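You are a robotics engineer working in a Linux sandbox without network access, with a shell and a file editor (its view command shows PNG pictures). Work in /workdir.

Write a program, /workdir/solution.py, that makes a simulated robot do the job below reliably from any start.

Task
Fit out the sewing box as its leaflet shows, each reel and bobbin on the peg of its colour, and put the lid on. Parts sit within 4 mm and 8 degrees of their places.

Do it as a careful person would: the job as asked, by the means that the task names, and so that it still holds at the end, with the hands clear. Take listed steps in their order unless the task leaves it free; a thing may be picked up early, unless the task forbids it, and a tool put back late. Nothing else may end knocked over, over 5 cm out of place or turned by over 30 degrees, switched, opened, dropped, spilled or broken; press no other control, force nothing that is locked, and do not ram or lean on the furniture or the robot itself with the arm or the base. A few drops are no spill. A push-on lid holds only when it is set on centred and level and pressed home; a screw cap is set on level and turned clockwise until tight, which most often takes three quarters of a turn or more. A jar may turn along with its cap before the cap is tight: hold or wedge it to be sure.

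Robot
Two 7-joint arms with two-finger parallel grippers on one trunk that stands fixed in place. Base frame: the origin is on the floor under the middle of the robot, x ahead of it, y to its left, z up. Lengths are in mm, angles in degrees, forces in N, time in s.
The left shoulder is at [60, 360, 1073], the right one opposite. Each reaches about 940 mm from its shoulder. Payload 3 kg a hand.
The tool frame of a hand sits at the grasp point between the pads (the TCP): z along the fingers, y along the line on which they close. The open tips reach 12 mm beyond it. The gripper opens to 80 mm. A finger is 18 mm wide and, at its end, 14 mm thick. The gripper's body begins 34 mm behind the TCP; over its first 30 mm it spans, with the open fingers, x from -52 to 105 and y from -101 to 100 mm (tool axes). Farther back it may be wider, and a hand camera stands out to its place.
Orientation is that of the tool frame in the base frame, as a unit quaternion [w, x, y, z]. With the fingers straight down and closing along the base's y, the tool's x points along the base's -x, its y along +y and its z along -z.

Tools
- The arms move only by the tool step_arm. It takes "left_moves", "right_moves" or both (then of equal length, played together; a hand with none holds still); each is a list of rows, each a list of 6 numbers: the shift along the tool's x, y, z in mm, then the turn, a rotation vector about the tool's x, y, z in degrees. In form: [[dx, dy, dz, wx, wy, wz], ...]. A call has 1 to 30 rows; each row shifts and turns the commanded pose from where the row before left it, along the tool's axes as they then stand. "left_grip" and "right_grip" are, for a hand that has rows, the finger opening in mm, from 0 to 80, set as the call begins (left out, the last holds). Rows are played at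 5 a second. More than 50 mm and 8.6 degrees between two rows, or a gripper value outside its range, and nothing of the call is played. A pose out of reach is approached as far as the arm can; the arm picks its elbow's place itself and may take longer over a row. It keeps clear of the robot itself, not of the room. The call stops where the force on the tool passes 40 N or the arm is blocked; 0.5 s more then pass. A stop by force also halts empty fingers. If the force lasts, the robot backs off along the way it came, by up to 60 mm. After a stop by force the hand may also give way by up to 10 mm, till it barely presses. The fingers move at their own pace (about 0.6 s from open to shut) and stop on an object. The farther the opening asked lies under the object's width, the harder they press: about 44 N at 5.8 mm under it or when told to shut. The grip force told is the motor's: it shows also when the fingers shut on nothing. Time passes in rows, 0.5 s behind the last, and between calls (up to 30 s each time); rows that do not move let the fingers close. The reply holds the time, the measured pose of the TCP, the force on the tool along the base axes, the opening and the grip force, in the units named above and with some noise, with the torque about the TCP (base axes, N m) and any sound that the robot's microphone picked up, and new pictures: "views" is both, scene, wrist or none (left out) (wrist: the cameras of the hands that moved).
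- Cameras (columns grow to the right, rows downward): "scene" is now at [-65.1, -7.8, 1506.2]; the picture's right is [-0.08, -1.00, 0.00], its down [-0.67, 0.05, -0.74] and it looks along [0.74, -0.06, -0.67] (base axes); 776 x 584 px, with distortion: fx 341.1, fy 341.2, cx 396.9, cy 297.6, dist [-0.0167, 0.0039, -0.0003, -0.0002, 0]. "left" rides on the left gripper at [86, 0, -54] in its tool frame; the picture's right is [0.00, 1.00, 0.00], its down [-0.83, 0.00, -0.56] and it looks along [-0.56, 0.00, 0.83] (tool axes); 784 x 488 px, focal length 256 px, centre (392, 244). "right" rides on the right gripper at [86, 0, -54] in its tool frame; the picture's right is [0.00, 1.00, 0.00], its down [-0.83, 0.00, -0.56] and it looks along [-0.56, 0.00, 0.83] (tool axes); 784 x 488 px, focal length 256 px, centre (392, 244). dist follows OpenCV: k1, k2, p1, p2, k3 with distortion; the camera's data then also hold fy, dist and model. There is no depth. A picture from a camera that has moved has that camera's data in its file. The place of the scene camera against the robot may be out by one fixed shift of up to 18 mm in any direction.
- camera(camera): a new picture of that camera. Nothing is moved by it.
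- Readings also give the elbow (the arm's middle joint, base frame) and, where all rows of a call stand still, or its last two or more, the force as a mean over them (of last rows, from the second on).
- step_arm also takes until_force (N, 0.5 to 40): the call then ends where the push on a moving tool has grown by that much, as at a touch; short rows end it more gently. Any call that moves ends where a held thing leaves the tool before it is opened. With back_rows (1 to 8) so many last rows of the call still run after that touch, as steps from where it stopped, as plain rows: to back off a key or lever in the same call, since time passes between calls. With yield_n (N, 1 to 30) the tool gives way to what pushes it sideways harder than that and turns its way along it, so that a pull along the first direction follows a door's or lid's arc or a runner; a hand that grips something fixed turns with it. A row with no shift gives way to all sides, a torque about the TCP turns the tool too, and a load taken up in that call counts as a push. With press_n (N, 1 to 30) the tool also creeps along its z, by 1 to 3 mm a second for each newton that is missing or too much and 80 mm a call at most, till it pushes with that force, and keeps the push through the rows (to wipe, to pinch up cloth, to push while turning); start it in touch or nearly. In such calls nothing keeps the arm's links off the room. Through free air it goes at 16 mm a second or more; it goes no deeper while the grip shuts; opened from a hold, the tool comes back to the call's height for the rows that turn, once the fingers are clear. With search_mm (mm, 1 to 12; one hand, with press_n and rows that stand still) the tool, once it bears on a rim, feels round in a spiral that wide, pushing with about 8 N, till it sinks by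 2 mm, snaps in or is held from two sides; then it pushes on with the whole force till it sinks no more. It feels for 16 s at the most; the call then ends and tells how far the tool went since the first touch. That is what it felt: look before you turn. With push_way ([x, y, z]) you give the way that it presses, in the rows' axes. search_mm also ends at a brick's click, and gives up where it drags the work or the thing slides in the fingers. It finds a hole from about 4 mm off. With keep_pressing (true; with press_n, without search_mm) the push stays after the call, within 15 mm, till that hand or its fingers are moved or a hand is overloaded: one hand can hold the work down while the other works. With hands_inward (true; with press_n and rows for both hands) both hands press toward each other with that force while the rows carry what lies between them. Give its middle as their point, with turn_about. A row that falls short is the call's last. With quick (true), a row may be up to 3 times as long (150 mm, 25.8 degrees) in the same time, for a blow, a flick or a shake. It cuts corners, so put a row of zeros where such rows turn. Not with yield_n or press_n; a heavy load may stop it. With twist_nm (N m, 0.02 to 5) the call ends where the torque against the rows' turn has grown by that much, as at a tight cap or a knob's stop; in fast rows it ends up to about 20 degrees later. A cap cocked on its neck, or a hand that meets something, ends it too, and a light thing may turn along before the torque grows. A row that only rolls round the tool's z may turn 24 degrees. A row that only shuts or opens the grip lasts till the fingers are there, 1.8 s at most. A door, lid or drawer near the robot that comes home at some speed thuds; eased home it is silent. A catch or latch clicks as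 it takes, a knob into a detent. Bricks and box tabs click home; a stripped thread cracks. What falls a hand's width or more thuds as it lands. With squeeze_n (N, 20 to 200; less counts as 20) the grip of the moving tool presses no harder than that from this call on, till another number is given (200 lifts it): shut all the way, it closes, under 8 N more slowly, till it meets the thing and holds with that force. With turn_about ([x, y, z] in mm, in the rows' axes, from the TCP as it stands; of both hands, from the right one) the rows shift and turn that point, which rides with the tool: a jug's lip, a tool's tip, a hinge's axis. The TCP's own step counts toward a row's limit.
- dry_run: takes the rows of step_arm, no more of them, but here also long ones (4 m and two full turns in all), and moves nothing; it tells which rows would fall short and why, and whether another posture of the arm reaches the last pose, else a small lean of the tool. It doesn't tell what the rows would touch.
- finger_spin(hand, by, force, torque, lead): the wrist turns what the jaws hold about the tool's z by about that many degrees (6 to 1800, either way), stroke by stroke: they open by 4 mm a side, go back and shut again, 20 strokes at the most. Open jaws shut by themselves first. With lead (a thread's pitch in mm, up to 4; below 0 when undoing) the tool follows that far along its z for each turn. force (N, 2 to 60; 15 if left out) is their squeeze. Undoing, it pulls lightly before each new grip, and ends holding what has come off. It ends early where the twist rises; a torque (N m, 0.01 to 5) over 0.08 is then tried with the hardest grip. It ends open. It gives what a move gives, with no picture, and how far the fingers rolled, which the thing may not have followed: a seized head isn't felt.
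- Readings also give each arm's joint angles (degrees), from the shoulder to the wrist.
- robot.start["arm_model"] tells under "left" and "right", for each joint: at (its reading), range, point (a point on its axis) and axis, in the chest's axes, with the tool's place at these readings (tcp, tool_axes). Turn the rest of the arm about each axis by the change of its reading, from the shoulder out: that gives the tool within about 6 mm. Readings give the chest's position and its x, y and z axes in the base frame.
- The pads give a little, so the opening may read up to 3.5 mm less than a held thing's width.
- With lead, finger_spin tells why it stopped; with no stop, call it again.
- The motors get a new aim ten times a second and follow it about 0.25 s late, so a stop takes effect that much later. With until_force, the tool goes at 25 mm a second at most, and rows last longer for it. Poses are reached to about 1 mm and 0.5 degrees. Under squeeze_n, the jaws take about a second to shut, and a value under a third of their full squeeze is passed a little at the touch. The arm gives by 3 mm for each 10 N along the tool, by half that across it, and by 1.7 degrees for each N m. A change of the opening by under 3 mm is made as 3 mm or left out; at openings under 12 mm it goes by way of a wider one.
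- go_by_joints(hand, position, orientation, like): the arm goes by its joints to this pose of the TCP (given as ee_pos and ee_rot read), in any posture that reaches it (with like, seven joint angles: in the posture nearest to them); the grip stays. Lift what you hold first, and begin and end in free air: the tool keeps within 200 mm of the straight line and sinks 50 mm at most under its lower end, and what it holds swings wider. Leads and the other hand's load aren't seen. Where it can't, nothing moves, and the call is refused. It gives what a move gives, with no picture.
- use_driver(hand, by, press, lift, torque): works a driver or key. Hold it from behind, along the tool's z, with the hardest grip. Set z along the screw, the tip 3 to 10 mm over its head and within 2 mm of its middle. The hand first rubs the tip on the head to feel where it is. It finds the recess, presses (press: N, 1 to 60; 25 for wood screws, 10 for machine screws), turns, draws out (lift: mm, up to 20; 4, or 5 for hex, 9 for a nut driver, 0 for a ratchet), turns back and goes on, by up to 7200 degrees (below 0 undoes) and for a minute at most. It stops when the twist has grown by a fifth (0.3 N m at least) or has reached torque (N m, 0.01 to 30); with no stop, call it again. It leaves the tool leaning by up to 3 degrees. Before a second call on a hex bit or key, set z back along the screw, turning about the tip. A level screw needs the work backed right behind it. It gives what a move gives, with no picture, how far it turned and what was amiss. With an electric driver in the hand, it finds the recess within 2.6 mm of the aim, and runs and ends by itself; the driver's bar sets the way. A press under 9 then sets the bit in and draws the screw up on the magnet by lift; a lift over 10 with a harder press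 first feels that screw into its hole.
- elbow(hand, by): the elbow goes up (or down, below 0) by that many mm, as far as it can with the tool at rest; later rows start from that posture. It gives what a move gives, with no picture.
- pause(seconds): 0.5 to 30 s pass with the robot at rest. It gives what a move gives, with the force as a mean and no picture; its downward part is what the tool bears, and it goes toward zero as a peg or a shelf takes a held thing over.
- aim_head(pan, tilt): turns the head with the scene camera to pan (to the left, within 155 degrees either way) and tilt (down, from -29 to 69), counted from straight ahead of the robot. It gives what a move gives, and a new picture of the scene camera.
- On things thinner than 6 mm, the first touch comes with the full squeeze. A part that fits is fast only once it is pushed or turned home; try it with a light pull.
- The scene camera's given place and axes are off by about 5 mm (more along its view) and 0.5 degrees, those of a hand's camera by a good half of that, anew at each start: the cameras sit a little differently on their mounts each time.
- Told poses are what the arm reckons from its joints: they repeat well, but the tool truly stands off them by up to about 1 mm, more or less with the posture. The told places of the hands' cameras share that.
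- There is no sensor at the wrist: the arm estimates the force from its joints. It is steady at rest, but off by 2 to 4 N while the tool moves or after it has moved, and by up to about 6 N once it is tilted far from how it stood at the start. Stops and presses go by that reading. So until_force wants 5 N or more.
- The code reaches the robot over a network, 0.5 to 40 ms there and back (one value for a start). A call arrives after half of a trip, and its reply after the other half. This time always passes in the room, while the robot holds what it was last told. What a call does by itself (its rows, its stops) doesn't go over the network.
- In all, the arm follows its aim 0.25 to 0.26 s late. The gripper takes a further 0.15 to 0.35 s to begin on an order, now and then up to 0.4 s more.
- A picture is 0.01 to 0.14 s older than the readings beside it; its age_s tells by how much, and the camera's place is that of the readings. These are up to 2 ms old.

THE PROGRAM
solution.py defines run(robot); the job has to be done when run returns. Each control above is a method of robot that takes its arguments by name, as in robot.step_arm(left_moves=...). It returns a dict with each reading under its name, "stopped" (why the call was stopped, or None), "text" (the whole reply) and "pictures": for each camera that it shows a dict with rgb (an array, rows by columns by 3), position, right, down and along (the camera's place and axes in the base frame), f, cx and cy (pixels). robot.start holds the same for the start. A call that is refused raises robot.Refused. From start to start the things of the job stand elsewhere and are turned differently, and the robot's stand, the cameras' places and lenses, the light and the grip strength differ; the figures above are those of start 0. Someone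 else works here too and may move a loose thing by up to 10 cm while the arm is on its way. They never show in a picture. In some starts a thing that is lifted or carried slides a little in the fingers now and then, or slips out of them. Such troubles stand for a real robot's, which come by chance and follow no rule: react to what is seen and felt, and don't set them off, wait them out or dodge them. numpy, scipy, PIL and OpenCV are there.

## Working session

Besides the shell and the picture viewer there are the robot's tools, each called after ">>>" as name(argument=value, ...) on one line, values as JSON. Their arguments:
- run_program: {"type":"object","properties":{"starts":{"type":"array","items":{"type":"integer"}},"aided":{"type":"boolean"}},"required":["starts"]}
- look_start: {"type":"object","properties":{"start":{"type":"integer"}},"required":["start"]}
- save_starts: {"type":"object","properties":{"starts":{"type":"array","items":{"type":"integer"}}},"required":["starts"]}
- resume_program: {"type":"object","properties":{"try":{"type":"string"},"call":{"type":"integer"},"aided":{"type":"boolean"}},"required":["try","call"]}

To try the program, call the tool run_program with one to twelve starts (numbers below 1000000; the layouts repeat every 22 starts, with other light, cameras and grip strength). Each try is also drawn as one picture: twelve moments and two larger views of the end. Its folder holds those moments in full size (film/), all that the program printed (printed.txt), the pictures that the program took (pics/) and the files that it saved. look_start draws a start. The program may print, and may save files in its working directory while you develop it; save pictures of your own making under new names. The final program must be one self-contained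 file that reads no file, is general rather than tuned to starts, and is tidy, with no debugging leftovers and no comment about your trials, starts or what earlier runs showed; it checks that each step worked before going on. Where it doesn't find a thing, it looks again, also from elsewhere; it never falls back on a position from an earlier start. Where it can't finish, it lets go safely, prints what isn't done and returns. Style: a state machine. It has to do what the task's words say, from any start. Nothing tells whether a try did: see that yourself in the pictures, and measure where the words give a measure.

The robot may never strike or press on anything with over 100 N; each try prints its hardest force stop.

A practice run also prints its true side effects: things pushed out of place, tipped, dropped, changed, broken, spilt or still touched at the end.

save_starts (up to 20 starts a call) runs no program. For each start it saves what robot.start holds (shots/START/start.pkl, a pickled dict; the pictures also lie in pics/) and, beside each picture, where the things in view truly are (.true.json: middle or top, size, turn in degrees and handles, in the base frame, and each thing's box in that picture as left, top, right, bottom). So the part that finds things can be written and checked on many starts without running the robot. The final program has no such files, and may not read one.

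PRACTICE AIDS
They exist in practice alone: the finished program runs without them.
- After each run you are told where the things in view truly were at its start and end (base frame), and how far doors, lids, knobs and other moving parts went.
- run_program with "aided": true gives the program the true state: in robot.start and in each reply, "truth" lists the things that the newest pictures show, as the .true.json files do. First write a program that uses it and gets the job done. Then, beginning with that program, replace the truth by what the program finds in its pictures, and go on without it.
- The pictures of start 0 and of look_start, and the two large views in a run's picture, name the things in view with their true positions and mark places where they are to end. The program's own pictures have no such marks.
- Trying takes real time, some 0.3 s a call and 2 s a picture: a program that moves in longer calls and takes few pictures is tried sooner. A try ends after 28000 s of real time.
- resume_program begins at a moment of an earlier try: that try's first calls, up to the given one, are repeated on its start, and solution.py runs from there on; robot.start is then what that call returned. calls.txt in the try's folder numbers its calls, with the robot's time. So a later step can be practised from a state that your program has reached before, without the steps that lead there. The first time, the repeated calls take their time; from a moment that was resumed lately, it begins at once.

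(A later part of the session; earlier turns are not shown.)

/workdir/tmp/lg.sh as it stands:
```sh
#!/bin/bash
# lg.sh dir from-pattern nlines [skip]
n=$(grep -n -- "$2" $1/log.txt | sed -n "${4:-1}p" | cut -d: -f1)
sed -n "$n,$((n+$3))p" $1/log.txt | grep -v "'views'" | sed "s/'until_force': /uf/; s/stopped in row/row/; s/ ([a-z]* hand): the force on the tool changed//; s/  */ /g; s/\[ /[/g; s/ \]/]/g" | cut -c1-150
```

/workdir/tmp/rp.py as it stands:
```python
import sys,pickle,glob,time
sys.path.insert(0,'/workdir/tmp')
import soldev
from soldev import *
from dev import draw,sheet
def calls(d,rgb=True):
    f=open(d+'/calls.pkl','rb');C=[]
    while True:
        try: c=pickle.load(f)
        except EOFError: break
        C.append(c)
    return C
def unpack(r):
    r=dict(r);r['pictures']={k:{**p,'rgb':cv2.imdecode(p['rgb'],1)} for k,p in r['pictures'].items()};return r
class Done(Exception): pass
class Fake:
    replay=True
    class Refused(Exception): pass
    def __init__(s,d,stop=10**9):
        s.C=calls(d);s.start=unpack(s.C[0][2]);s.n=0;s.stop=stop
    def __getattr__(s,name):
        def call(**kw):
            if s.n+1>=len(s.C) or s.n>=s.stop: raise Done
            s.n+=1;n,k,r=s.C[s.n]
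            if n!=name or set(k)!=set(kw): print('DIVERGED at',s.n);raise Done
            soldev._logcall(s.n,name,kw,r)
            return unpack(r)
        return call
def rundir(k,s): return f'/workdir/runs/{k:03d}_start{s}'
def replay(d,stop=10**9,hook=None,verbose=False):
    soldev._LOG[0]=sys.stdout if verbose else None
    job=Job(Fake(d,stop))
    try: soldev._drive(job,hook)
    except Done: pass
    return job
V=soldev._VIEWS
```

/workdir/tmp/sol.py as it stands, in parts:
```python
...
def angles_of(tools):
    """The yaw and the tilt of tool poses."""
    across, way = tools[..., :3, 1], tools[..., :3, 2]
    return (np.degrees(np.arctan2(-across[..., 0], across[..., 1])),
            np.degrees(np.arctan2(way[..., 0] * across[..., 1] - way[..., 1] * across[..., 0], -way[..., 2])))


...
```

```bash
cd /workdir/tmp; ./lg.sh ../runs/017_start48 "STATE approach long" 75
```

```text
STATE approach long divider
 plan left cost 8.1 fall 0.0 pick [-82.83 0.] 549 place [-89.61 0.] 703 hold [0. -75. 25.] open 15 to box
 #30 r 24 {'right_grip': 80.0} t72 [649.0, -429.9, 1019.5] F [-1.4, 2.8, 1.2] o 80.0 
 #31 r 0 {'hand': 'right', 'position': [650.0, -430.0, 1020.0], 'orientation': [0.0, 0.0, 1.0, 0.0], 'like': [0.0, 15.0, 0.0, 120.0, 0.0, 55.0, 0.0]} 
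 #32 l 16 {'left_grip': 15.0} t76 [687.9, 332.1, 849.2] F [-0.2, 1.5, 0.1] o 15.0 
 fit long divider [33] sup 0.74 at [696.94 256.95 743.08] d [-0.04 -0.81 0.] [0. 0. 0.04]
 #34 l 4 {uf10} t80 [687.0, 331.7, 781.1] F [1.0, 1.1, 1.6] o 15.0 
 fit long divider [33, 35] sup 0.76 at [696.65 256.87 743.34] d [-0.29 -0.09 0.26] [0. 0. -0.02]
 #36 l 2 t82 [686.8, 331.7, 779.0] F [0.5, 0.8, 1.0] o 15.0 
 #37 l 5 {uf8} t84 [686.9, 331.7, 768.7] F [0.3, -0.4, 1.6] o 15.0 
STATE grasp long divider
 #38 l 6 {'squeeze_n': 200, 'left_grip': 0.0} t86 [686.9, 331.7, 768.7] F [0.4, -0.3, 1.7] o 4.2 
 fit long divider [39] sup 0.61 at [696.29 256.87 743.34] d [-0.05 0.05 -0.] [0. 0. -0.02]
 fit long divider [39] sup 0.61 at [696.28 256.95 743.17] d [-0.01 0.07 -0.16] [0.06 -0.07 -0.04]
STATE carry long divider
 #40 l 5 t88 [686.7, 331.9, 783.9] F [0.6, -0.1, -1.6] o 4.2 
 #41 l 4 t90 [686.6, 332.3, 815.0] F [0.6, 0.2, -1.1] o 4.2 
 #42 l 16 t93 [787.3, 65.6, 841.3] F [0.1, 0.9, 0.1] o 4.2 
STATE align long divider
 #43 l 2 {uf10} t94 [787.3, 65.8, 841.4] F [0.1, 0.8, 0.0] o 4.2 
 fit box [44] sup 0.79 at [773.85 -9.49 740.94] d [-0.06 0.21 -0.02] [0. 0. -0.12]
 #45 l 5 {uf10} t97 [786.7, 66.3, 809.1] F [1.2, 0.3, 2.6] o 4.2 
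 fit box [44, 46] sup 0.75 at [773.75 -9.31 740.74] d [-0.11 0.19 -0.2] [0. 0. 0.08]
STATE insert long divider
 #47 l 2 t99 [786.9, 66.2, 804.2] F [0.7, 0.4, 2.4] o 4.2 
 #48 l 12 {uf8} t102 [787.1, 65.4, 790.4] F [1.1, -1.8, 2.4] o 4.2 
 #49 l 8 {uf8} t103 [787.0, 66.0, 788.6] F [0.9, 0.5, 1.6] o 4.2 STOP row 4 
 #50 l 8 t106 [786.7, 66.2, 808.6] F [1.2, 0.3, -1.8] o 4.2 
STATE align long divider
 #51 l 5 {uf10} t108 [787.0, 66.8, 840.9] F [0.9, 0.8, -1.1] o 4.2 
 fit box [52] sup 0.80 at [774.23 -7.26 740.81] d [0.49 2.04 -0.06] [0. 0. -0.04]
 #53 l 5 {uf10} t110 [787.5, 68.2, 809.0] F [1.3, 0.7, 0.8] o 4.2 
 fit box [52, 54] sup 0.76 at [774.22 -7.19 740.91] d [-0.01 0.07 0.1] [0. 0. -0.05]
STATE insert long divider
 #55 l 2 t112 [787.3, 67.1, 804.4] F [1.3, 0.9, 1.7] o 4.2 
 #56 l 12 {uf8} t115 [787.5, 66.8, 790.8] F [0.8, -1.5, 1.4] o 4.2 
 #57 l 8 {uf8} t117 [787.1, 67.0, 789.0] F [1.1, 0.4, 1.8] o 4.2 STOP row 4 
 #58 l 8 t119 [787.7, 67.3, 809.2] F [0.9, 1.2, -2.2] o 4.2 
STATE align long divider
 #59 l 5 {uf10} t121 [788.1, 68.6, 841.3] F [1.2, 1.7, -1.7] o 4.2 
 fit box [60] sup 0.79 at [774.59 -6.63 740.87] d [0.36 0.56 0.] [0. 0. 0.13]
 #61 l 5 {uf10} t124 [787.3, 68.9, 809.1] F [1.4, 0.9, 1.7] o 4.2 
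 fit box [60, 62] sup 0.77 at [774.44 -6.54 740.81] d [-0.15 0.09 -0.06] [0. 0. -0.03]
STATE insert long divider
 #63 l 2 t126 [787.4, 70.3, 804.3] F [1.0, 0.7, 0.8] o 4.2 
 #64 l 12 {uf8} t128 [787.5, 70.0, 798.1] F [1.2, 2.0, 1.9] o 4.2 STOP row 11 
 #65 l 5 t130 [787.2, 70.4, 809.0] F [1.1, 0.7, -1.0] o 4.2 
STATE align long divider
 #66 l 5 {uf10} t132 [787.5, 69.1, 840.8] F [0.7, 1.2, -0.7] o 4.2 
 fit box [67] sup 0.80 at [774.4 -6.55 740.69] d [-0.04 -0.01 -0.15] [0. 0. 0.07]
 #68 l 5 {uf10} t135 [787.0, 68.8, 808.7] F [1.2, 1.3, 2.2] o 4.2 
 fit box [67, 69] sup 0.77 at [774.23 -6.46 740.78] d [-0.16 0.09 -0.03] [0. 0. -0.06]
STATE insert long divider
 #70 l 2 t137 [788.5, 68.8, 804.5] F [0.8, 0.8, 1.4] o 4.2 
 #71 l 12 {uf8} t140 [788.1, 69.0, 791.2] F [0.2, -2.2, 1.4] o 4.2 
 #72 l 8 {uf8} t141 [787.7, 69.2, 790.1] F [0.6, -0.3, 0.7] o 4.2 STOP row 4 
 #73 l 8 t143 [788.6, 69.5, 808.8] F [-0.1, 1.0, -2.2] o 4.2 
STATE align long divider
 #74 l 5 {uf10} t145 [787.3, 68.9, 841.0] F [0.6, 0.6, -3.2] o 4.2 
 fit box [75] sup 0.81 at [774.63 -4.5 740.94] d [0.4 1.96 0.13] [0. 0. 0.14]
 #76 l 5 {uf10} t148 [788.0, 71.3, 809.0] F [0.5, 0.4, 0.7] o 4.2 
 fit box [75, 77] sup 0.77 at [774.55 -4.4 740.91] d [-0.08 0.1 0.11] [0. 0. -0.06]
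STATE insert long divider
```

```bash
cd /workdir/tmp; cat raw2.py; ./lg.sh ../runs/017_start48 "STATE put_back" 62; python raw2.py 017 48:39 48:46 48:54 48:77
```

```text
# raw2.py run start:call ...
from rp import *
ims=[];CC={}
for a in sys.argv[2:]:
    s,k=map(int,a.split(':'))
    if s not in CC: CC={s:calls(rundir(int(sys.argv[1]),s))}
    C=CC[s]
    while not C[k][2]['pictures']: k+=1
    im=np.ascontiguousarray(list(unpack(C[k][2])['pictures'].values())[0]['rgb'][::-1,::-1,::-1]);im=cv2.resize(im,(588,366),interpolation=cv2.INTER_AREA)
    cv2.putText(im,f'{s}:{k}',(4,26),0,.7,(0,0,255),2);ims.append(im)
sheet(ims,3)
STATE put_back long divider
STATE carry long divider
 #82 l 5 t158 [786.6, 70.8, 824.2] F [1.0, 0.6, -2.5] o 4.2 
 #83 l 15 t161 [686.8, 331.9, 816.0] F [0.9, 0.0, -0.5] o 4.2 
STATE align long divider
 #84 l 2 {uf10} t162 [686.9, 331.6, 815.9] F [0.9, -0.1, -0.4] o 4.2 
 #86 l 5 {uf10} t165 [686.8, 331.4, 784.4] F [0.4, 0.3, 1.2] o 4.2 
STATE insert long divider
 #88 l 2 t167 [686.5, 331.8, 779.4] F [0.6, 0.0, 0.5] o 4.2 
 #89 l 10 {uf8} t170 [687.1, 331.8, 770.3] F [0.7, 1.4, 3.2] o 4.2 
 #90 l 2 {uf8} t170 [687.1, 331.7, 770.2] F [0.7, 1.2, 3.0] o 4.2 
STATE release long divider
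 #91 l 6 {'left_grip': 15.0} t173 [686.3, 331.5, 768.4] F [0.6, 0.2, 0.2] o 15.0 
 #92 l 7 t174 [686.0, 331.5, 798.0] F [0.5, -1.0, -1.5] o 15.0 
 #93 l 3 {'left_grip': 80.0} t176 [685.9, 331.6, 842.9] F [0.0, 0.4, -1.1] o 79.5 
STATE check long divider
 fit long divider [94] sup 0.72 at [696.22 257.01 743.34] d [-0.06 0.14 0.] [0. 0. 0.08]
STATE choose long divider
STATE approach long divider
 plan left cost 7.8 fall 0.0 pick [-82.75 -0.] 548 place [-89.54 0.] 701 hold [0. -75. 25.] open 15 to box
 #95 l 2 {'left_grip': 15.0} t178 [686.6, 331.4, 848.4] F [-0.2, 1.1, -1.3] o 15.5 
 fit long divider [96] sup 0.72 at [696.18 256.88 743.34] d [-0.05 -0.13 0.] [0. 0. -0.06]
 #97 l 4 {uf10} t182 [686.9, 331.4, 780.8] F [0.0, -0.4, 1.1] o 15.5 
 fit long divider [96, 98] sup 0.70 at [696.06 257.1 743.65] d [-0.11 0.22 0.31] [0. -0. 0.02]
 #99 l 2 t184 [686.6, 331.4, 778.4] F [0.3, -0.7, 1.2] o 15.5 
 #100 l 5 {uf8} t186 [686.6, 331.2, 768.7] F [0.1, -0.3, 1.7] o 15.5 
STATE grasp long divider
 #101 l 6 {'squeeze_n': 200, 'left_grip': 0.0} t188 [686.5, 331.2, 768.8] F [0.2, 0.0, 1.4] o 4.2 
 fit long divider [102] sup 0.59 at [695.83 257.03 743.65] d [-0.06 -0.05 -0.] [0. 0. -0.04]
 fit long divider [102] sup 0.63 at [695.75 257.05 743.64] d [-0.08 0.02 -0.02] [0.08 -0.06 -0.12]
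STATE carry long divider
 #103 l 5 t190 [686.8, 331.6, 783.6] F [0.4, 0.3, -1.9] o 4.2 
 #104 l 4 t192 [687.2, 331.5, 814.4] F [0.0, -0.2, -1.2] o 4.2 
 #105 l 16 t195 [786.9, 70.6, 841.4] F [0.4, 1.2, 0.5] o 4.2 
STATE align long divider
 #106 l 2 {uf10} t196 [787.9, 71.0, 841.6] F [0.2, 1.3, 0.6] o 4.2 
 fit box [107] sup 0.80 at [774.98 -2.69 740.93] d [0.43 1.71 0.1] [0. 0. 0.09]
 #108 l 5 {uf10} t199 [787.7, 72.0, 809.3] F [-0.1, 1.5, 1.7] o 4.2 
 fit box [107, 109] sup 0.77 at [774.82 -2.49 740.84] d [-0.16 0.2 -0.02] [0. 0. -0.06]
STATE insert long divider
 #110 l 2 t201 [787.9, 73.1, 804.7] F [-0.7, 1.2, 2.0] o 4.2 
 #111 l 12 {uf8} t204 [787.5, 72.2, 791.1] F [-1.5, 1.0, 3.7] o 4.2 
 #112 l 8 {uf8} t206 [788.0, 72.6, 774.2] F [0.0, 0.1, 2.4] o 4.2 
STATE release long divider
 #113 l 6 {'left_grip': 15.0} t208 [787.9, 72.6, 774.2] F [-0.1, 0.5, 2.4] o 15.0 
 #114 l 8 t211 [787.7, 72.2, 804.4] F [0.9, 0.6, -0.9] o 15.0 
 #115 l 3 {'left_grip': 80.0} t212 [787.2, 72.4, 850.1] F [0.2, 0.2, -1.7] o 80.0 
STATE check long divider
 fit box [116] sup 0.83 at [775.73 -2.21 740.77] d [0.91 0.28 -0.08] [0. 0. -0.04]
 fit long divider [116] sup 0.99 at [788.59 -2.08 749.41] d [-0.74 0.02 0.64] [0.04 0.4 -0.01]
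STATE accept long divider
STATE choose long divider
STATE approach first short divider
 plan left cost 1.5 fall 0.0 pick [-82.83 0.] 534 place [0.46 0.] 686 hold [0. 0. 25.] open 15 to box
```

View /workdir/tmp/a.png

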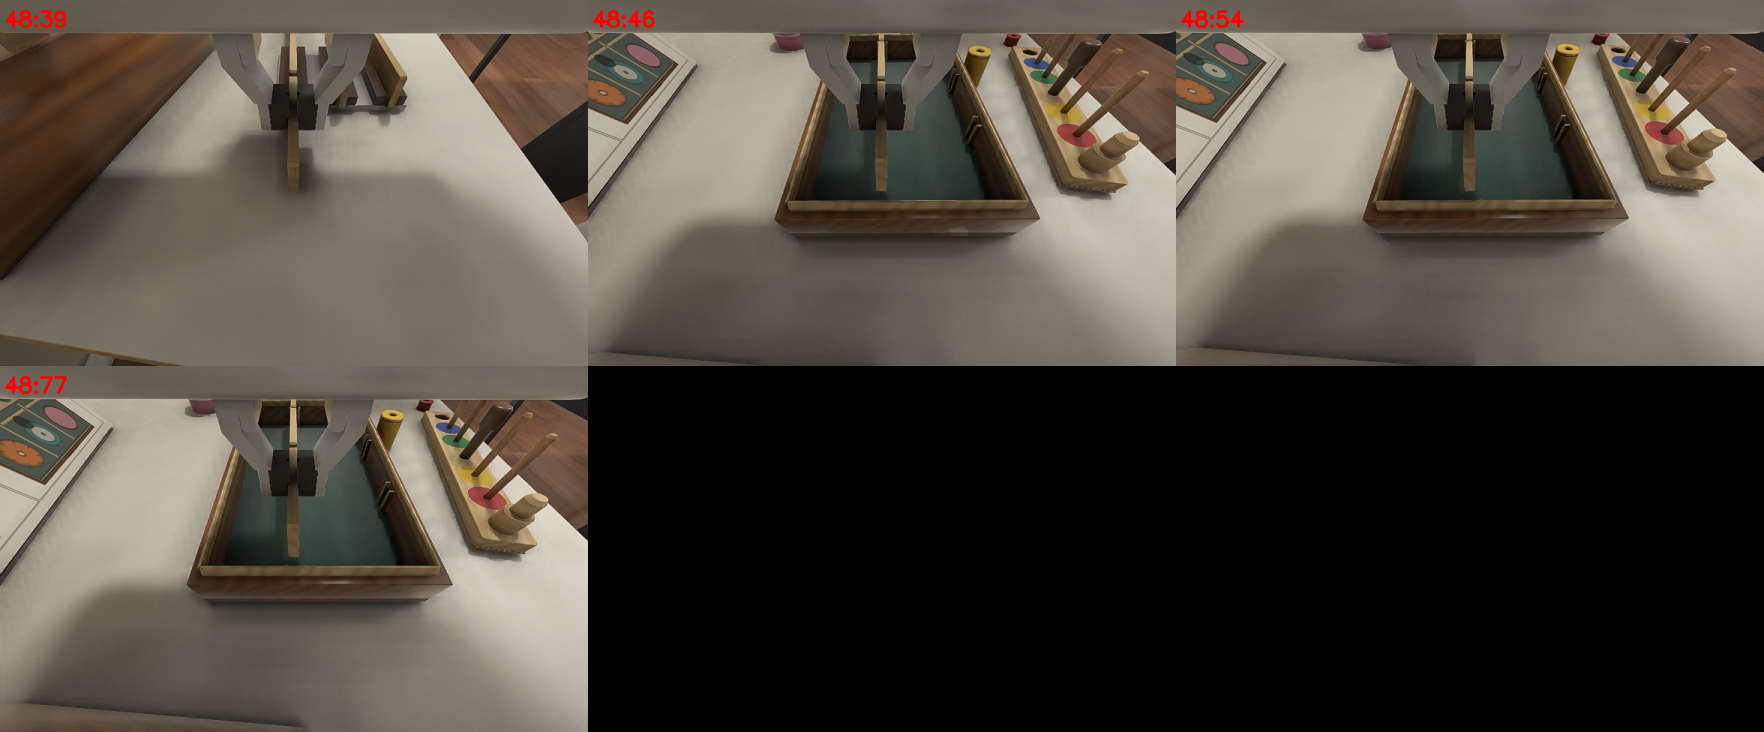

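```bash
cd /workdir/tmp; ./lg.sh ../runs/017_start46 "STATE approach pincu" 37;  ./lg.sh ../runs/017_start48 "STATE approach pincu" 37; grep -h -A1 "STATE approach \(pincu\|tape\|button\)" ../runs/017_start*/log.txt | grep plan | cut -c1-140
```

```text
STATE approach pincushion
 plan right cost 4.8 fall 15.9 pick [20. 10.] 677 place [70. 10.] 694 hold [0. 0. 28.] open 63 to box
 #395 l 22 {'left_grip': 80.0} t763 [650.6, 430.6, 1021.1] F [-0.9, 0.0, -1.4] o 80.0 
 #396 r 0 {'hand': 'left', 'position': [650.0, 430.0, 1020.0], 'orientation': [0.0, 0.0, 1.0, 0.0], 'like': [0.0, 15.0, 0.0, 120.0, 0.0, 55.0, 0.0]} t
 #397 r 15 {'right_grip': 63.0} t781 [848.1, -341.8, 849.3] F [0.7, -0.1, -1.5] o 62.4 
 fit pincushion [398] sup 0.85 at [846.36 -340.12 741.67] d [-1.17 -0.29 0.] [0. 0. -0.]
 #399 r 4 {uf10} t786 [847.1, -341.1, 793.2] F [0.6, 1.2, -0.2] o 62.4 
 fit pincushion [398, 400] sup 0.82 at [845.85 -340.19 742.42] d [-0.51 -0.07 0.74] [0. 0. -0.]
 #401 r 2 t788 [846.4, -340.9, 791.1] F [0.4, 0.4, -0.3] o 62.4 
 #402 r 8 {uf8} t790 [845.8, -340.9, 770.4] F [-0.7, 0.2, -1.5] o 62.4 
STATE grasp pincushion
 #403 r 6 {'squeeze_n': 20, 'right_grip': 0.0} t793 [845.9, -340.9, 770.7] F [-0.9, 0.1, -1.6] o 44.0 
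 fit pincushion [404] sup 0.54 at [846.34 -340.89 742.42] d [0.26 -0.06 -0.] [0. 0. -0.]
 fit pincushion [404] sup 0.69 at [846.25 -340.88 742.9] d [-0.08 0.01 0.48] [0.08 -0.18 -0.]
STATE carry pincushion
 #405 r 5 t804 [846.2, -341.3, 785.6] F [-0.4, 0.2, -2.3] o 44.0 
 #406 r 24 t839 [737.1, 69.5, 842.8] F [0.2, 0.5, -1.1] o 44.0 
STATE align pincushion
 #407 r 2 {uf10} t840 [737.1, 69.5, 843.0] F [0.2, 0.5, -1.1] o 44.0 
 fit box [408] sup 0.66 at [762.91 -7.38 740.92] d [-0.9 0.14 0.23] [0. 0. 0.18]
 #409 r 5 {uf10} t843 [736.8, 68.4, 811.0] F [0.2, 1.2, -1.4] o 44.0 
 SLIDE [-2.61 0.28 -0.49 0.07 5.19 0.03] 0.69 > 0.56
 fit box [408, 410] sup 0.68 at [763.2 -7.39 740.98] d [0.29 -0. 0.29] [0. 0. 0.1]
STATE insert pincushion
 #411 r 2 t846 [736.1, 68.9, 807.4] F [0.6, 0.4, -0.9] o 44.0 
 #412 r 11 {uf8} t848 [736.7, 68.9, 795.2] F [-1.6, -0.1, -0.7] o 44.0 
 #413 r 2 {uf8} t849 [736.5, 69.7, 793.6] F [0.1, 0.3, -1.2] o 44.0 
STATE release pincushion
 #414 r 6 {'right_grip': 63.0} t852 [736.5, 69.6, 793.6] F [0.1, 0.2, -0.8] o 63.2 
 #415 r 7 t854 [736.4, 70.2, 823.9] F [0.4, 0.4, -0.9] o 63.2 
 #416 r 3 {'right_grip': 80.0} t855 [736.0, 70.9, 869.4] F [-0.1, 0.0, -0.7] o 80.0 
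STATE check pincushion
STATE approach pincushion
 plan right cost 7.3 fall 17.5 pick [170. -35.] 701 place [150.87 -35.] 686 hold [0. 0. 28.] open 63 to box
 #420 l 21 {'left_grip': 80.0} t842 [648.9, 429.8, 1021.0] F [0.7, 0.3, 0.6] o 79.8 
 #421 r 0 {'hand': 'left', 'position': [650.0, 430.0, 1020.0], 'orientation': [0.0, 0.0, 1.0, 0.0], 'like': [0.0, 15.0, 0.0, 120.0, 0.0, 55.0, 0.0]} t
 #422 r 30 {'right_grip': 63.0} t850 [905.9, -306.6, 860.4] F [-0.7, 1.9, 1.3] o 62.7 
 #423 r 3 {'right_grip': 63.0} t851 [922.9, -298.6, 849.6] F [0.4, 1.7, -0.5] o 62.7 
 fit pincushion [424] sup 0.70 at [921.34 -298.07 741.08] d [-1.05 -0.13 0.] [0. 0. -0.]
 #425 r 4 {uf10} t855 [921.3, -297.8, 792.3] F [0.7, 3.1, 2.1] o 62.7 
 fit pincushion [424, 426] sup 0.66 at [921.61 -298.11 741.72] d [0.27 -0.04 0.64] [0. 0. 0.]
 #427 r 2 t857 [921.3, -298.3, 790.2] F [1.6, 2.0, 0.9] o 62.7 
 #428 r 8 {uf8} t859 [921.6, -298.4, 769.5] F [1.6, 2.0, 0.5] o 62.7 
STATE grasp pincushion
 #429 r 6 {'squeeze_n': 20, 'right_grip': 0.0} t862 [921.4, -297.8, 769.6] F [1.2, 1.1, 1.7] o 44.5 
 fit pincushion [430] sup 0.50 at [921.34 -297.76 741.72] d [-0.32 0.09 -0.] [0. 0. 0.]
 fit pincushion [430] sup 0.53 at [920.97 -297.71 742.06] d [-0.37 0.04 0.34] [0.12 0.74 -0.]
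STATE carry pincushion
 #431 r 5 t865 [921.4, -298.2, 784.7] F [-0.6, 3.0, 1.4] o 44.2 
 #432 r 2 t866 [921.1, -298.1, 796.3] F [0.1, 0.5, 0.1] o 44.2 
 #433 r 24 t871 [739.7, 75.7, 844.2] F [0.9, -0.9, 0.5] o 44.2 
STATE align pincushion
 #434 r 2 {uf10} t872 [739.7, 75.5, 844.1] F [0.9, -0.7, 0.3] o 44.2 
 fit box [435] sup 0.78 at [765.05 -1.76 740.59] d [-1.22 -0.77 -0.19] [0. 0. -0.28]
 #436 r 5 {uf10} t875 [737.6, 74.6, 811.9] F [2.0, 3.3, 2.6] o 44.2 
 fit box [435, 437] sup 0.67 at [764.97 -1.74 740.58] d [-0.08 0.03 -0.2] [0. 0. 0.03]
STATE insert pincushion
 #438 r 2 t877 [737.7, 74.8, 806.5] F [0.8, 2.7, 1.2] o 44.2 
 #439 r 11 {uf8} t880 [737.9, 75.1, 794.0] F [-0.7, 1.3, 0.6] o 44.2 
 #440 r 2 {uf8} t880 [737.3, 74.8, 794.5] F [0.1, 2.9, 0.3] o 44.2 
STATE release pincushion
 #441 r 6 {'right_grip': 63.0} t882 [737.3, 74.8, 794.4] F [0.2, 2.8, 0.6] o 63.0 
 #442 r 8 t885 [737.8, 74.9, 824.2] F [-0.8, 1.6, 0.4] o 63.0 
 #443 r 3 {'right_grip': 80.0} t886 [738.3, 74.5, 868.9] F [-1.4, 3.6, 0.1] o 80.0 
STATE check pincushion
    plan right cost 4.8 fall 15.9 pick [20. 10.] 677 place [70. 10.] 694 hold [ 0.  0. 28.] open 63 to box
    plan right cost 4.8 fall 18.5 pick [64.  0.] 674 place [60.17  0.  ] 681 hold [ 0.  0. 24.] open 62 to box
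    plan right cost 5.5 fall 16.2 pick [180. -25.] 695 place [120.14 -25.  ] 644 hold [ 0.  0. 29.] open 64 to box
    plan right cost 6.6 fall 17.4 pick [180. -30.] 699 place [150.52 -30.  ] 684 hold [ 0.  0. 28.] open 63 to box
    plan right cost 4.1 fall 14.0 pick [12.  0.] 664 place [30.13  0.  ] 682 hold [ 0.  0. 24.] open 62 to box
    plan right cost 5.5 fall 16.2 pick [180. -25.] 696 place [120.2 -25. ] 646 hold [ 0.  0. 29.] open 64 to box
    plan right cost 7.3 fall 17.5 pick [170. -35.] 701 place [150.87 -35.  ] 686 hold [ 0.  0. 28.] open 63 to box
    plan right cost 4.3 fall 14.2 pick [130.  -5.] 691 place [150.81  -5.  ] 676 hold [ 0.  0. 24.] open 62 to box
    plan right cost 10.5 fall 16.3 pick [-170.  -45.] 708 place [140.74 -45.  ] 613 hold [ 0.  0. 29.] open 64 to box
    plan right cost 0.9 fall 0.0 pick [180. -20.] 695 place [ 80. -20.] 641 hold [ 0.  0. 29.] open 64 to [632.87 -10.2  740.51]
    plan right cost 5.9 fall 17.2 pick [180. -25.] 696 place [150.13 -25.  ] 689 hold [ 0.  0. 28.] open 63 to box
    plan right cost 4.1 fall 14.0 pick [8. 0.] 654 place [30.15  0.  ] 683 hold [ 0.  0. 24.] open 62 to box
    plan right cost 4.5 fall 15.4 pick [150. -15.] 697 place [ 60.18 -15.  ] 693 hold [ 0.  0. 29.] open 64 to box
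    plan right cost 4.8 fall 15.9 pick [120. -10.] 690 place [169.89 -10.  ] 694 hold [ 0.  0. 28.] open 63 to box
    plan right cost 4.0 fall 14.0 pick [32.  0.] 656 place [29.95  0.  ] 679 hold [ 0.  0. 24.] open 62 to box
    plan right cost 5.5 fall 16.2 pick [180. -25.] 694 place [120.02 -25.  ] 642 hold [ 0.  0. 29.] open 64 to box
```

```bash
cd /workdir/tmp; ./lg.sh ../runs/017_start49 "STATE grasp needle" 200 | grep -v "^ fit\|^ #.* o 80\|^ #.* o 79" | cut -c1-135
```

```text
STATE grasp needle case
 #313 r 6 {'squeeze_n': 200, 'right_grip': 0.0} t601 [826.1, -355.5, 783.0] F [-0.6, -0.9, 1.1] o 15.2 
STATE carry needle case
 #315 r 5 t604 [825.9, -355.7, 797.7] F [0.7, -1.6, 0.4] o 15.2 
 #316 r 4 t605 [826.1, -356.1, 831.7] F [1.5, -1.6, 0.0] o 15.2 
 #317 r 15 t608 [813.5, -157.9, 839.3] F [0.8, -0.5, 0.7] o 0.0 STOP row 11 (right hand): the held thing left the tool 
STATE back_off needle case
 #318 r 8 t610 [813.1, -157.7, 899.7] F [0.6, -0.5, -0.8] o 0.0 
STATE search_again needle case
 presence rack 0.56
 search needle case () (array([852.3, -229.5, 748.5]), 131, 90) 0.74 1s
 search needle case ((8.0, 22.0, 30.0, 35.0), (0, 90, 180)) (array([805.7, -189.2, 762.5]), 0, 0) 0.24 2s
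 presence needle case 0.12
 presence needle case 0.04
 presence needle case 0.05
 presence needle case 0.04
 presence needle case 0.04
 presence needle case 0.02
STATE choose needle case
STATE make_way needle case
STATE approach button tin
 plan right cost 0.9 fall 0.0 pick [180. -20.] 695 place [80. -20.] 641 hold [0. 0. 29.] open 64 to [632.87 -10.2 740.51]
 #325 r 30 {'right_grip': 64.0} t641 [828.9, -156.0, 865.7] F [0.6, -0.5, 0.3] o 64.0 
 #326 r 15 {'right_grip': 64.0} t644 [875.2, -188.0, 849.9] F [1.4, -1.5, -0.1] o 64.0 
 #328 r 4 {uf10} t648 [871.7, -187.6, 784.5] F [1.7, -1.5, 1.1] o 64.0 
 #330 r 2 t650 [872.2, -187.9, 780.8] F [2.1, -1.3, 1.2] o 64.0 
 #331 r 5 {uf8} t652 [872.8, -187.9, 769.8] F [0.9, -2.3, 1.1] o 64.0 
STATE grasp button tin
 #332 r 6 {'squeeze_n': 200, 'right_grip': 0.0} t654 [872.7, -187.9, 769.7] F [1.0, -2.4, 1.1] o 52.1 
STATE carry button tin
 #334 r 5 t656 [872.8, -187.8, 785.0] F [1.9, -1.7, -0.5] o 52.1 
 #335 r 3 t658 [872.4, -187.9, 802.0] F [1.5, -0.8, -0.5] o 52.1 
 #336 r 25 t663 [633.0, -10.2, 818.2] F [0.4, -0.5, -0.1] o 52.1 
STATE align button tin
 #337 r 2 {uf10} t664 [633.0, -10.5, 817.7] F [0.3, -0.6, -0.1] o 52.1 
 #339 r 5 {uf10} t667 [633.5, -11.1, 785.1] F [1.1, -1.9, -0.7] o 52.1 
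STATE insert button tin
 #341 r 2 t669 [632.9, -11.2, 780.1] F [1.4, -1.8, 0.5] o 52.1 
 #342 r 10 {uf8} t671 [633.0, -11.2, 769.8] F [1.9, -1.5, 0.2] o 52.1 
 #343 r 2 {uf8} t672 [633.0, -11.2, 769.9] F [1.9, -1.6, 0.2] o 52.1 
STATE release button tin
 #344 r 6 {'right_grip': 64.0} t674 [633.0, -11.2, 769.9] F [1.8, -1.5, 0.7] o 64.4 
 #345 r 8 t676 [633.1, -11.0, 800.4] F [1.2, -2.2, -0.2] o 64.4 
STATE check button tin
STATE choose button tin
STATE make_way needle case
STATE approach needle case
 plan right cost 9.2 fall 0.0 pick [131.21 -10.] 698 place [-0. -10.] 696 hold [-7. 0. 20.] open 26 to [605.02 129.8 748.55]
 #348 r 16 {'right_grip': 26.0} t685 [838.3, -214.9, 835.0] F [1.8, -1.3, -0.5] o 26.1 
 #350 r 4 {uf10} t689 [837.6, -213.5, 771.9] F [0.6, -1.8, 0.5] o 26.1 
 #352 r 2 t691 [837.5, -213.5, 769.7] F [0.8, -2.2, 0.9] o 26.1 
 #353 r 6 {uf8} t692 [837.7, -214.2, 754.9] F [0.5, -1.2, 0.5] o 26.1 
STATE grasp needle case
 #354 r 6 {'squeeze_n': 200, 'right_grip': 0.0} t695 [837.7, -213.7, 754.7] F [0.6, -1.1, -0.5] o 14.9 
STATE carry needle case
 #356 r 5 t697 [837.4, -213.8, 769.7] F [0.8, -1.6, -1.3] o 14.9 
 #357 r 3 t698 [837.1, -214.2, 788.1] F [0.8, -1.9, -0.3] o 14.9 
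 #358 r 30 t705 [643.0, 98.2, 805.1] F [0.5, -2.5, -0.1] o 14.9 
 #359 r 4 t706 [623.6, 128.6, 804.1] F [2.0, -1.5, -0.3] o 14.9 
STATE align needle case
 #360 r 2 {uf10} t707 [624.5, 129.5, 802.9] F [1.7, -1.1, -0.2] o 14.9 
 #362 r 5 {uf10} t710 [625.2, 129.1, 771.3] F [0.9, -1.1, 1.7] o 14.9 
STATE insert needle case
 #364 r 2 t712 [625.3, 129.3, 765.9] F [0.4, -1.6, 1.1] o 14.9 
 #365 r 10 {uf8} t714 [625.4, 129.2, 754.6] F [1.5, -1.9, 0.5] o 14.9 
 #366 r 2 {uf8} t715 [625.6, 129.1, 754.7] F [1.7, -1.8, 0.4] o 14.9 
STATE release needle case
 #367 r 6 {'right_grip': 26.0} t717 [625.6, 129.1, 754.7] F [1.7, -1.8, 0.5] o 26.1 
 #368 r 7 t719 [625.4, 129.5, 784.2] F [1.0, -1.0, -1.0] o 26.1 
STATE check needle case
STATE choose needle case
STATE make_way needle case
STATE approach needle case
 plan left cost 13.6 fall 0.0 pick [-179.4 35.] 673 place [-139.4 -55.] 543 hold [9.5 0. 40.] open 26 to [632.87 59.8 740.51]
 #373 r 0 {'hand': 'right', 'position': [650.0, -430.0, 1020.0], 'orientation': [0.0, 0.0, 1.0, 0.0], 'like': [0.0, 15.0, 0.0, 120.0, 0
 #374 l 30 {'left_grip': 26.0} t738 [645.2, 140.2, 843.6] F [0.6, 3.2, 2.3] o 26.4 
 #375 l 2 {'left_grip': 26.0} t739 [645.3, 129.9, 837.6] F [1.1, 2.8, 1.2] o 26.4 
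 #377 l 4 {uf10} t743 [644.6, 129.8, 772.2] F [0.8, 2.3, 2.6] o 26.4 
 #379 l 2 t745 [644.8, 129.8, 769.6] F [0.5, 2.0, 3.2] o 26.4 
 #380 l 5 {uf8} t747 [644.1, 129.6, 757.5] F [1.7, 2.1, 2.9] o 26.4 
STATE grasp needle case
 #381 l 6 {'squeeze_n': 200, 'left_grip': 0.0} t749 [644.1, 129.6, 757.6] F [1.8, 2.2, 2.9] o 15.2 
STATE carry needle case
 #383 l 5 t758 [644.5, 129.9, 772.5] F [0.9, 2.2, 0.5] o 15.2 
 #384 l 4 t772 [644.5, 130.2, 803.3] F [0.9, 1.4, 0.2] o 15.2 
 #385 l 20 t776 [625.5, 53.9, 828.0] F [-0.3, -0.3, -2.0] o 15.2 
STATE align needle case
 #386 l 2 {uf10} t777 [625.4, 53.8, 827.9] F [-0.3, 0.0, -2.0] o 15.2 
 #388 l 5 {uf10} t781 [625.2, 54.4, 795.7] F [-0.9, -1.6, 0.5] o 15.2 
STATE insert needle case
 #390 l 2 t784 [625.4, 53.9, 791.1] F [-1.2, -0.9, 0.7] o 15.2 
 #391 l 10 {uf8} t788 [626.0, 53.3, 783.0] F [-1.7, -1.1, 0.5] o 15.2 STOP row 10 
 #392 l 6 t802 [625.8, 53.7, 796.0] F [-1.0, -1.4, -2.2] o 15.2 
STATE align needle case
 #393 l 5 {uf10} t812 [625.8, 53.6, 827.1] F [-1.0, -2.5, -2.8] o 15.2 
```

```bash
cd /workdir/tmp; ./lg.sh ../runs/017_start46 "STATE grasp red reel" 52 | cut -c1-110;  ./lg.sh ../runs/017_start50 "STATE grasp blue reel" 52 | cut -c1-110 | grep "fit\|STOP\|SLIDE"; grep -c SLIDE ../runs/017_start*/log.txt; grep -B12 SLIDE ../runs/017_start*/log.txt | grep "SLIDE\|STATE align" | cut -c19-
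```

```text
STATE grasp red reel
 #130 r 6 {'squeeze_n': 200, 'right_grip': 0.0} t268 [838.6, -276.7, 776.8] F [0.5, 1.0, 0.2] o 23.2 
 fit red reel [131] sup 0.62 at [838.53 -276.55 740.72] d [-0.08 0.03 -0.] [0. 0. -0.]
 fit red reel [131] sup 0.67 at [838.46 -276.57 740.84] d [-0.07 -0.01 0.12] [-0.02 -0.01 0.]
STATE carry red reel
 #132 r 5 t271 [839.0, -276.5, 791.5] F [0.1, 1.0, 0.1] o 23.2 
 #133 r 3 t272 [838.8, -276.2, 816.2] F [0.1, 1.4, -0.2] o 23.2 
 #134 r 20 t277 [822.0, 56.4, 890.0] F [-0.6, 1.2, -0.7] o 23.2 
STATE align red reel
 #135 r 2 {uf10} t278 [822.3, 56.1, 890.8] F [-0.9, 0.9, -1.4] o 23.2 
 SLIDE [-3.42 -0.11 -5.65 -0.07 5.88 -0.01] 0.67 > 0.70
 fit rack [136] sup 0.84 at [823.12 -7.23 748.67] d [-0.33 0.8 -0.01] [0. 0. -0.41]
 #137 r 4 {uf10} t281 [822.3, 55.5, 865.1] F [-0.8, 0.8, -1.3] o 23.2 
 fit rack [136, 138] sup 0.85 at [822.99 -7.53 748.65] d [-0.13 -0.29 -0.03] [0. 0. 0.04]
STATE insert red reel
 #139 r 2 t282 [822.2, 55.5, 859.4] F [-0.6, 1.9, 0.0] o 23.2 
 #140 r 11 {uf8} t284 [822.4, 55.9, 856.7] F [-0.7, 1.1, 0.3] o 23.2 STOP row 7 
 #141 r 4 t286 [822.5, 56.2, 864.1] F [-0.5, 1.6, -1.3] o 23.2 
STATE align red reel
 #142 r 5 {uf10} t288 [822.4, 55.8, 896.7] F [-0.7, 2.1, -1.6] o 23.2 
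 fit rack [143] sup 0.84 at [823.25 -7.23 748.72] d [0.26 0.29 0.04] [0. 0. 0.2]
 #144 r 5 {uf10} t291 [822.3, 55.5, 864.3] F [-0.6, 1.0, -1.4] o 23.2 
 fit rack [143, 145] sup 0.84 at [822.86 -7.46 748.79] d [-0.39 -0.22 0.11] [0. 0. -0.09]
STATE insert red reel
 #146 r 2 t292 [822.6, 56.9, 859.4] F [-0.4, 1.5, -0.4] o 23.2 
 #147 r 11 {uf8} t295 [822.9, 57.7, 857.1] F [-0.4, 1.9, -0.1] o 23.2 STOP row 8 
 #148 r 4 t296 [822.9, 56.6, 864.2] F [-0.3, 1.1, -1.5] o 23.2 
STATE align red reel
 #149 r 5 {uf10} t298 [821.9, 55.3, 896.4] F [-1.0, 2.2, -1.6] o 23.2 
 fit rack [150] sup 0.83 at [823.44 -7.3 748.62] d [0.59 0.16 -0.06] [0. 0. 0.02]
 #151 r 5 {uf10} t301 [822.8, 55.4, 864.7] F [-0.1, 1.4, -1.7] o 23.2 
 fit rack [150, 152] sup 0.87 at [823.11 -7.48 748.76] d [-0.33 -0.18 0.08] [0. 0. -0.07]
STATE insert red reel
 #153 r 2 t303 [821.2, 54.8, 859.3] F [-1.2, 2.0, -1.2] o 23.2 
 #154 r 11 {uf8} t306 [821.8, 55.0, 846.1] F [-1.4, 1.5, -1.0] o 23.2 
 #155 r 16 {uf8} t309 [821.5, 55.5, 809.0] F [0.1, 2.7, -0.7] o 23.2 
STATE release red reel
 #156 r 6 {'right_grip': 34.0} t311 [821.6, 55.5, 809.0] F [0.0, 2.4, -0.6] o 34.0 
 #157 r 7 t313 [821.9, 55.6, 838.3] F [0.1, 0.5, -0.8] o 34.0 
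 #158 r 3 {'right_grip': 80.0} t315 [821.8, 55.3, 883.1] F [0.2, 0.0, -1.0] o 80.0 
STATE check red reel
 fit rack [159] sup 0.83 at [822.94 -7.24 748.71] d [-0.17 0.24 0.02] [0. 0. -0.14]
 fit red reel [159] sup 0.94 at [822.55 57.27 763.25] d [-0.43 0.5 0.54] [0.77 -0.7 -0.]
STATE accept red reel
STATE choose red reel
 fit blue reel [233] sup 0.77 at [608.32 -137.41 740.84] d [-0.21 -0.46 0.] [0. 0. 0.]
 fit blue reel [233] sup 0.82 at [608.42 -137.17 740.7] d [0.11 0.23 -0.14] [0.2 -0.08 -0.]
 fit rack [237] sup 0.84 at [810.99 -9.24 748.21] d [0.06 0.11 -0.25] [0. 0. 0.2]
 fit rack [237, 239] sup 0.88 at [810.9 -9.2 748.03] d [-0.09 0.04 -0.44] [0. 0. -0.02]
 #241 r 12 {uf8} t465 [810.7, -73.4, 840.2] F [0.0, -2.4, 0.8] o 23.5 STOP row 9 
 fit rack [244] sup 0.84 at [810.73 -8.99 748.24] d [-0.16 0.21 -0.23] [0. 0. 0.03]
 fit rack [244, 246] sup 0.87 at [810.8 -9.11 747.85] d [0.07 -0.12 -0.61] [0. 0. -0.06]
 #248 r 12 {uf8} t475 [811.6, -71.3, 842.5] F [-0.2, 0.1, 1.0] o 23.5 STOP row 8 
 fit rack [251] sup 0.85 at [810.83 -8.98 748.38] d [0.04 0.13 -0.08] [0. 0. 0.06]
 fit rack [251, 253] sup 0.88 at [810.89 -9. 748.06] d [0.06 -0.03 -0.4] [0. 0. -0.07]
 fit rack [260] sup 0.91 at [811.01 -9.13 748.38] d [0.12 -0.12 -0.08] [0. 0. 0.04]
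 fit blue reel [260] sup 0.87 at [810.75 -73.48 763.28] d [-0.16 -0.36 0.9] [0.12 0.48 0.]
../runs/017_start46/log.txt:4
../runs/017_start47/log.txt:1
../runs/017_start48/log.txt:3
../runs/017_start49/log.txt:0
../runs/017_start50/log.txt:5
../runs/017_start52/log.txt:0
6/log.txt-STATE align red reel
6/log.txt:    SLIDE [-3.42 -0.11 -5.65 -0.07  5.88 -0.01] 0.67 > 0.70
6/log.txt-STATE align yellow bobbin
6/log.txt:    SLIDE [-0.07  0.04 -3.    0.02  0.22  0.  ] 0.57 > 0.88
6/log.txt-STATE align thimble
6/log.txt:    SLIDE [ 1.78 -0.02 -1.96 -0.   -6.34 -0.03] 0.77 > 0.69
6/log.txt-STATE align pincushion
6/log.txt:    SLIDE [-2.61  0.28 -0.49  0.07  5.19  0.03] 0.69 > 0.56
7/log.txt-STATE align lid
7/log.txt:    SLIDE [-0.18  1.58 -1.11  1.03  0.17  0.24] 0.60 > 0.75
8/log.txt-STATE align second short divider
8/log.txt:    SLIDE [-0.02  0.14 -2.79  0.31 -0.04  0.06] 0.95 > 0.96
8/log.txt-STATE align needle case
8/log.txt:    SLIDE [-0.26 -0.04 -6.65 -0.02  0.31  0.  ] 0.91 > 0.74
8/log.txt-STATE align button tin
8/log.txt:    SLIDE [-1.8   0.07  2.56  0.06  4.23  0.01] 0.97 > 0.92
0/log.txt-STATE align long divider
0/log.txt:    SLIDE [-0.24  2.69 -9.03  5.77  0.08 -0.09] 0.87 > 0.99
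0/log.txt-STATE align second short divider
0/log.txt:    SLIDE [ 0.03  3.09 -2.63  6.71  0.03  0.24] 0.90 > 0.97
0/log.txt-STATE align red bobbin
0/log.txt:    SLIDE [ 0.14 -0.02 -1.78 -0.01  0.16  0.  ] 0.85 > 0.88
0/log.txt-STATE align yellow bobbin
0/log.txt:    SLIDE [ 0.05 -0.05 -1.76 -0.04 -0.15  0.  ] 0.42 > 0.73
0/log.txt-STATE align thimble
0/log.txt:    SLIDE [ 0.03 -0.05 -0.81 -0.01  0.05 -0.  ] 0.84 > 0.68
```

```bash
cd /workdir/tmp; cat rp.py; cat > tq.py <<'E'
from rp import *
C=calls(rundir(int(sys.argv[1]),int(sys.argv[2])))
for k in map(int,sys.argv[3:]):
    n,kw,r=C[k];h='left' if 'left_moves' in kw else 'right'
    T=np.eye(4);T[:3,:3]=Rotation.from_quat(np.roll(r[h+'_ee_rot'],-1)).as_matrix()
    print(k,r[h+'_ee_pos'],np.round(angles_of(T),2),'F',r[h+'_contact_force'],'M',r[h+'_torque'],r['stopped'] or '')
E
python tq.py 17 48 47 48 49 55 56 57 63 64 70 71 72 78 79 80 110 111 112
```

```text
import sys,pickle,glob,time
sys.path.insert(0,'/workdir/tmp')
import soldev
from soldev import *
from dev import draw,sheet
def calls(d,rgb=True):
    f=open(d+'/calls.pkl','rb');C=[]
    while True:
        try: c=pickle.load(f)
        except EOFError: break
        C.append(c)
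    return C
def unpack(r):
    r=dict(r);r['pictures']={k:{**p,'rgb':cv2.imdecode(p['rgb'],1)} for k,p in r['pictures'].items()};return r
class Done(Exception): pass
class Fake:
    replay=True
    class Refused(Exception): pass
    def __init__(s,d,stop=10**9):
        s.C=calls(d);s.start=unpack(s.C[0][2]);s.n=0;s.stop=stop
    def __getattr__(s,name):
        def call(**kw):
            if s.n+1>=len(s.C) or s.n>=s.stop: raise Done
            s.n+=1;n,k,r=s.C[s.n]
            if n!=name or set(k)!=set(kw): print('DIVERGED at',s.n);raise Done
            soldev._logcall(s.n,name,kw,r)
            return unpack(r)
        return call
def rundir(k,s): return f'/workdir/runs/{k:03d}_start{s}'
def replay(d,stop=10**9,hook=None,verbose=False):
    soldev._LOG[0]=sys.stdout if verbose else None
    job=Job(Fake(d,stop))
    try: soldev._drive(job,hook)
    except Done: pass
    return job
V=soldev._VIEWS
47 [786.9, 66.2, 804.2] [-89.84  -0.16] F [0.7, 0.4, 2.4] M [-0.14, -0.02, -0.09] 
48 [787.1, 65.4, 790.4] [-89.84  -0.41] F [1.1, -1.8, 2.4] M [0.14, 0.06, 0.16] 
49 [787.0, 66.0, 788.6] [-89.84  -0.41] F [0.9, 0.5, 1.6] M [0.04, 0.04, 0.08] stopped in row 4 (left hand): the force on the tool changed by as much as was asked; the commanded pose now lies on the row's line, as far along as the tool got
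55 [787.3, 67.1, 804.4] [-89.84  -0.4 ] F [1.3, 0.9, 1.7] M [0.01, 0.04, 0.11] 
56 [787.5, 66.8, 790.8] [-89.92  -0.4 ] F [0.8, -1.5, 1.4] M [-0.12, 0.0, -0.04] 
57 [787.1, 67.0, 789.0] [-89.68  -0.57] F [1.1, 0.4, 1.8] M [-0.02, 0.03, 0.11] stopped in row 4 (left hand): the force on the tool changed by as much as was asked; the commanded pose now lies on the row's line, as far along as the tool got
63 [787.4, 70.3, 804.3] [-89.84  -0.24] F [1.0, 0.7, 0.8] M [0.07, 0.07, 0.04] 
64 [787.5, 70.0, 798.1] [-89.52  -0.65] F [1.2, 2.0, 1.9] M [-0.04, 0.01, 0.02] stopped in row 11 (left hand): the force on the tool changed by as much as was asked; the commanded pose now lies on the row's line, as far along as the tool got
70 [788.5, 68.8, 804.5] [-89.84  -0.32] F [0.8, 0.8, 1.4] M [0.08, -0.1, -0.1] 
71 [788.1, 69.0, 791.2] [-89.84  -0.24] F [0.2, -2.2, 1.4] M [0.04, -0.1, 0.04] 
72 [787.7, 69.2, 790.1] [-89.84  -0.32] F [0.6, -0.3, 0.7] M [0.01, -0.01, 0.05] stopped in row 4 (left hand): the force on the tool changed by as much as was asked; the commanded pose now lies on the row's line, as far along as the tool got
78 [786.7, 71.5, 804.6] [-89.43  -0.32] F [1.0, 0.2, 0.9] M [0.16, 0.06, 0.0] 
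79 [786.5, 71.0, 791.1] [-89.51  -0.32] F [-0.1, -1.2, -0.2] M [0.06, -0.1, 0.03] 
80 [787.0, 71.2, 788.3] [-89.51  -0.4 ] F [0.8, 0.8, -0.8] M [0.01, -0.08, -0.09] stopped in row 5 (left hand): the force on the tool changed by as much as was asked; the commanded pose now lies on the row's line, as far along as the tool got
110 [787.9, 73.1, 804.7] [-89.35   0.  ] F [-0.7, 1.2, 2.0] M [0.05, -0.15, 0.03] 
111 [787.5, 72.2, 791.1] [-89.35   0.08] F [-1.5, 1.0, 3.7] M [-0.05, -0.09, -0.01] 
112 [788.0, 72.6, 774.2] [-89.35  -0.4 ] F [0.0, 0.1, 2.4] M [0.06, -0.14, 0.01] 
```

```bash
cd /workdir/tmp; cat > crop.py <<'E'
from rp import *
C=calls(rundir(int(sys.argv[1]),int(sys.argv[2])))
x0,x1,y0,y1,z=map(int,sys.argv[3].split(','))
ims=[]
for k in map(int,sys.argv[4:]):
    im=np.ascontiguousarray(list(unpack(C[k][2])['pictures'].values())[0]['rgb'][::-1,::-1,::-1])[y0:y1,x0:x1]
    im=cv2.resize(im,None,fx=z,fy=z,interpolation=cv2.INTER_CUBIC)
    cv2.putText(im,f'{k}',(4,26),0,.7,(0,0,255),2);ims.append(im)
cv2.imwrite('a.png',np.hstack(ims))
E
python crop.py 17 48 360,424,30,280,3 39 44 46 52 77 102 109 116
```

```text
(no output)
```

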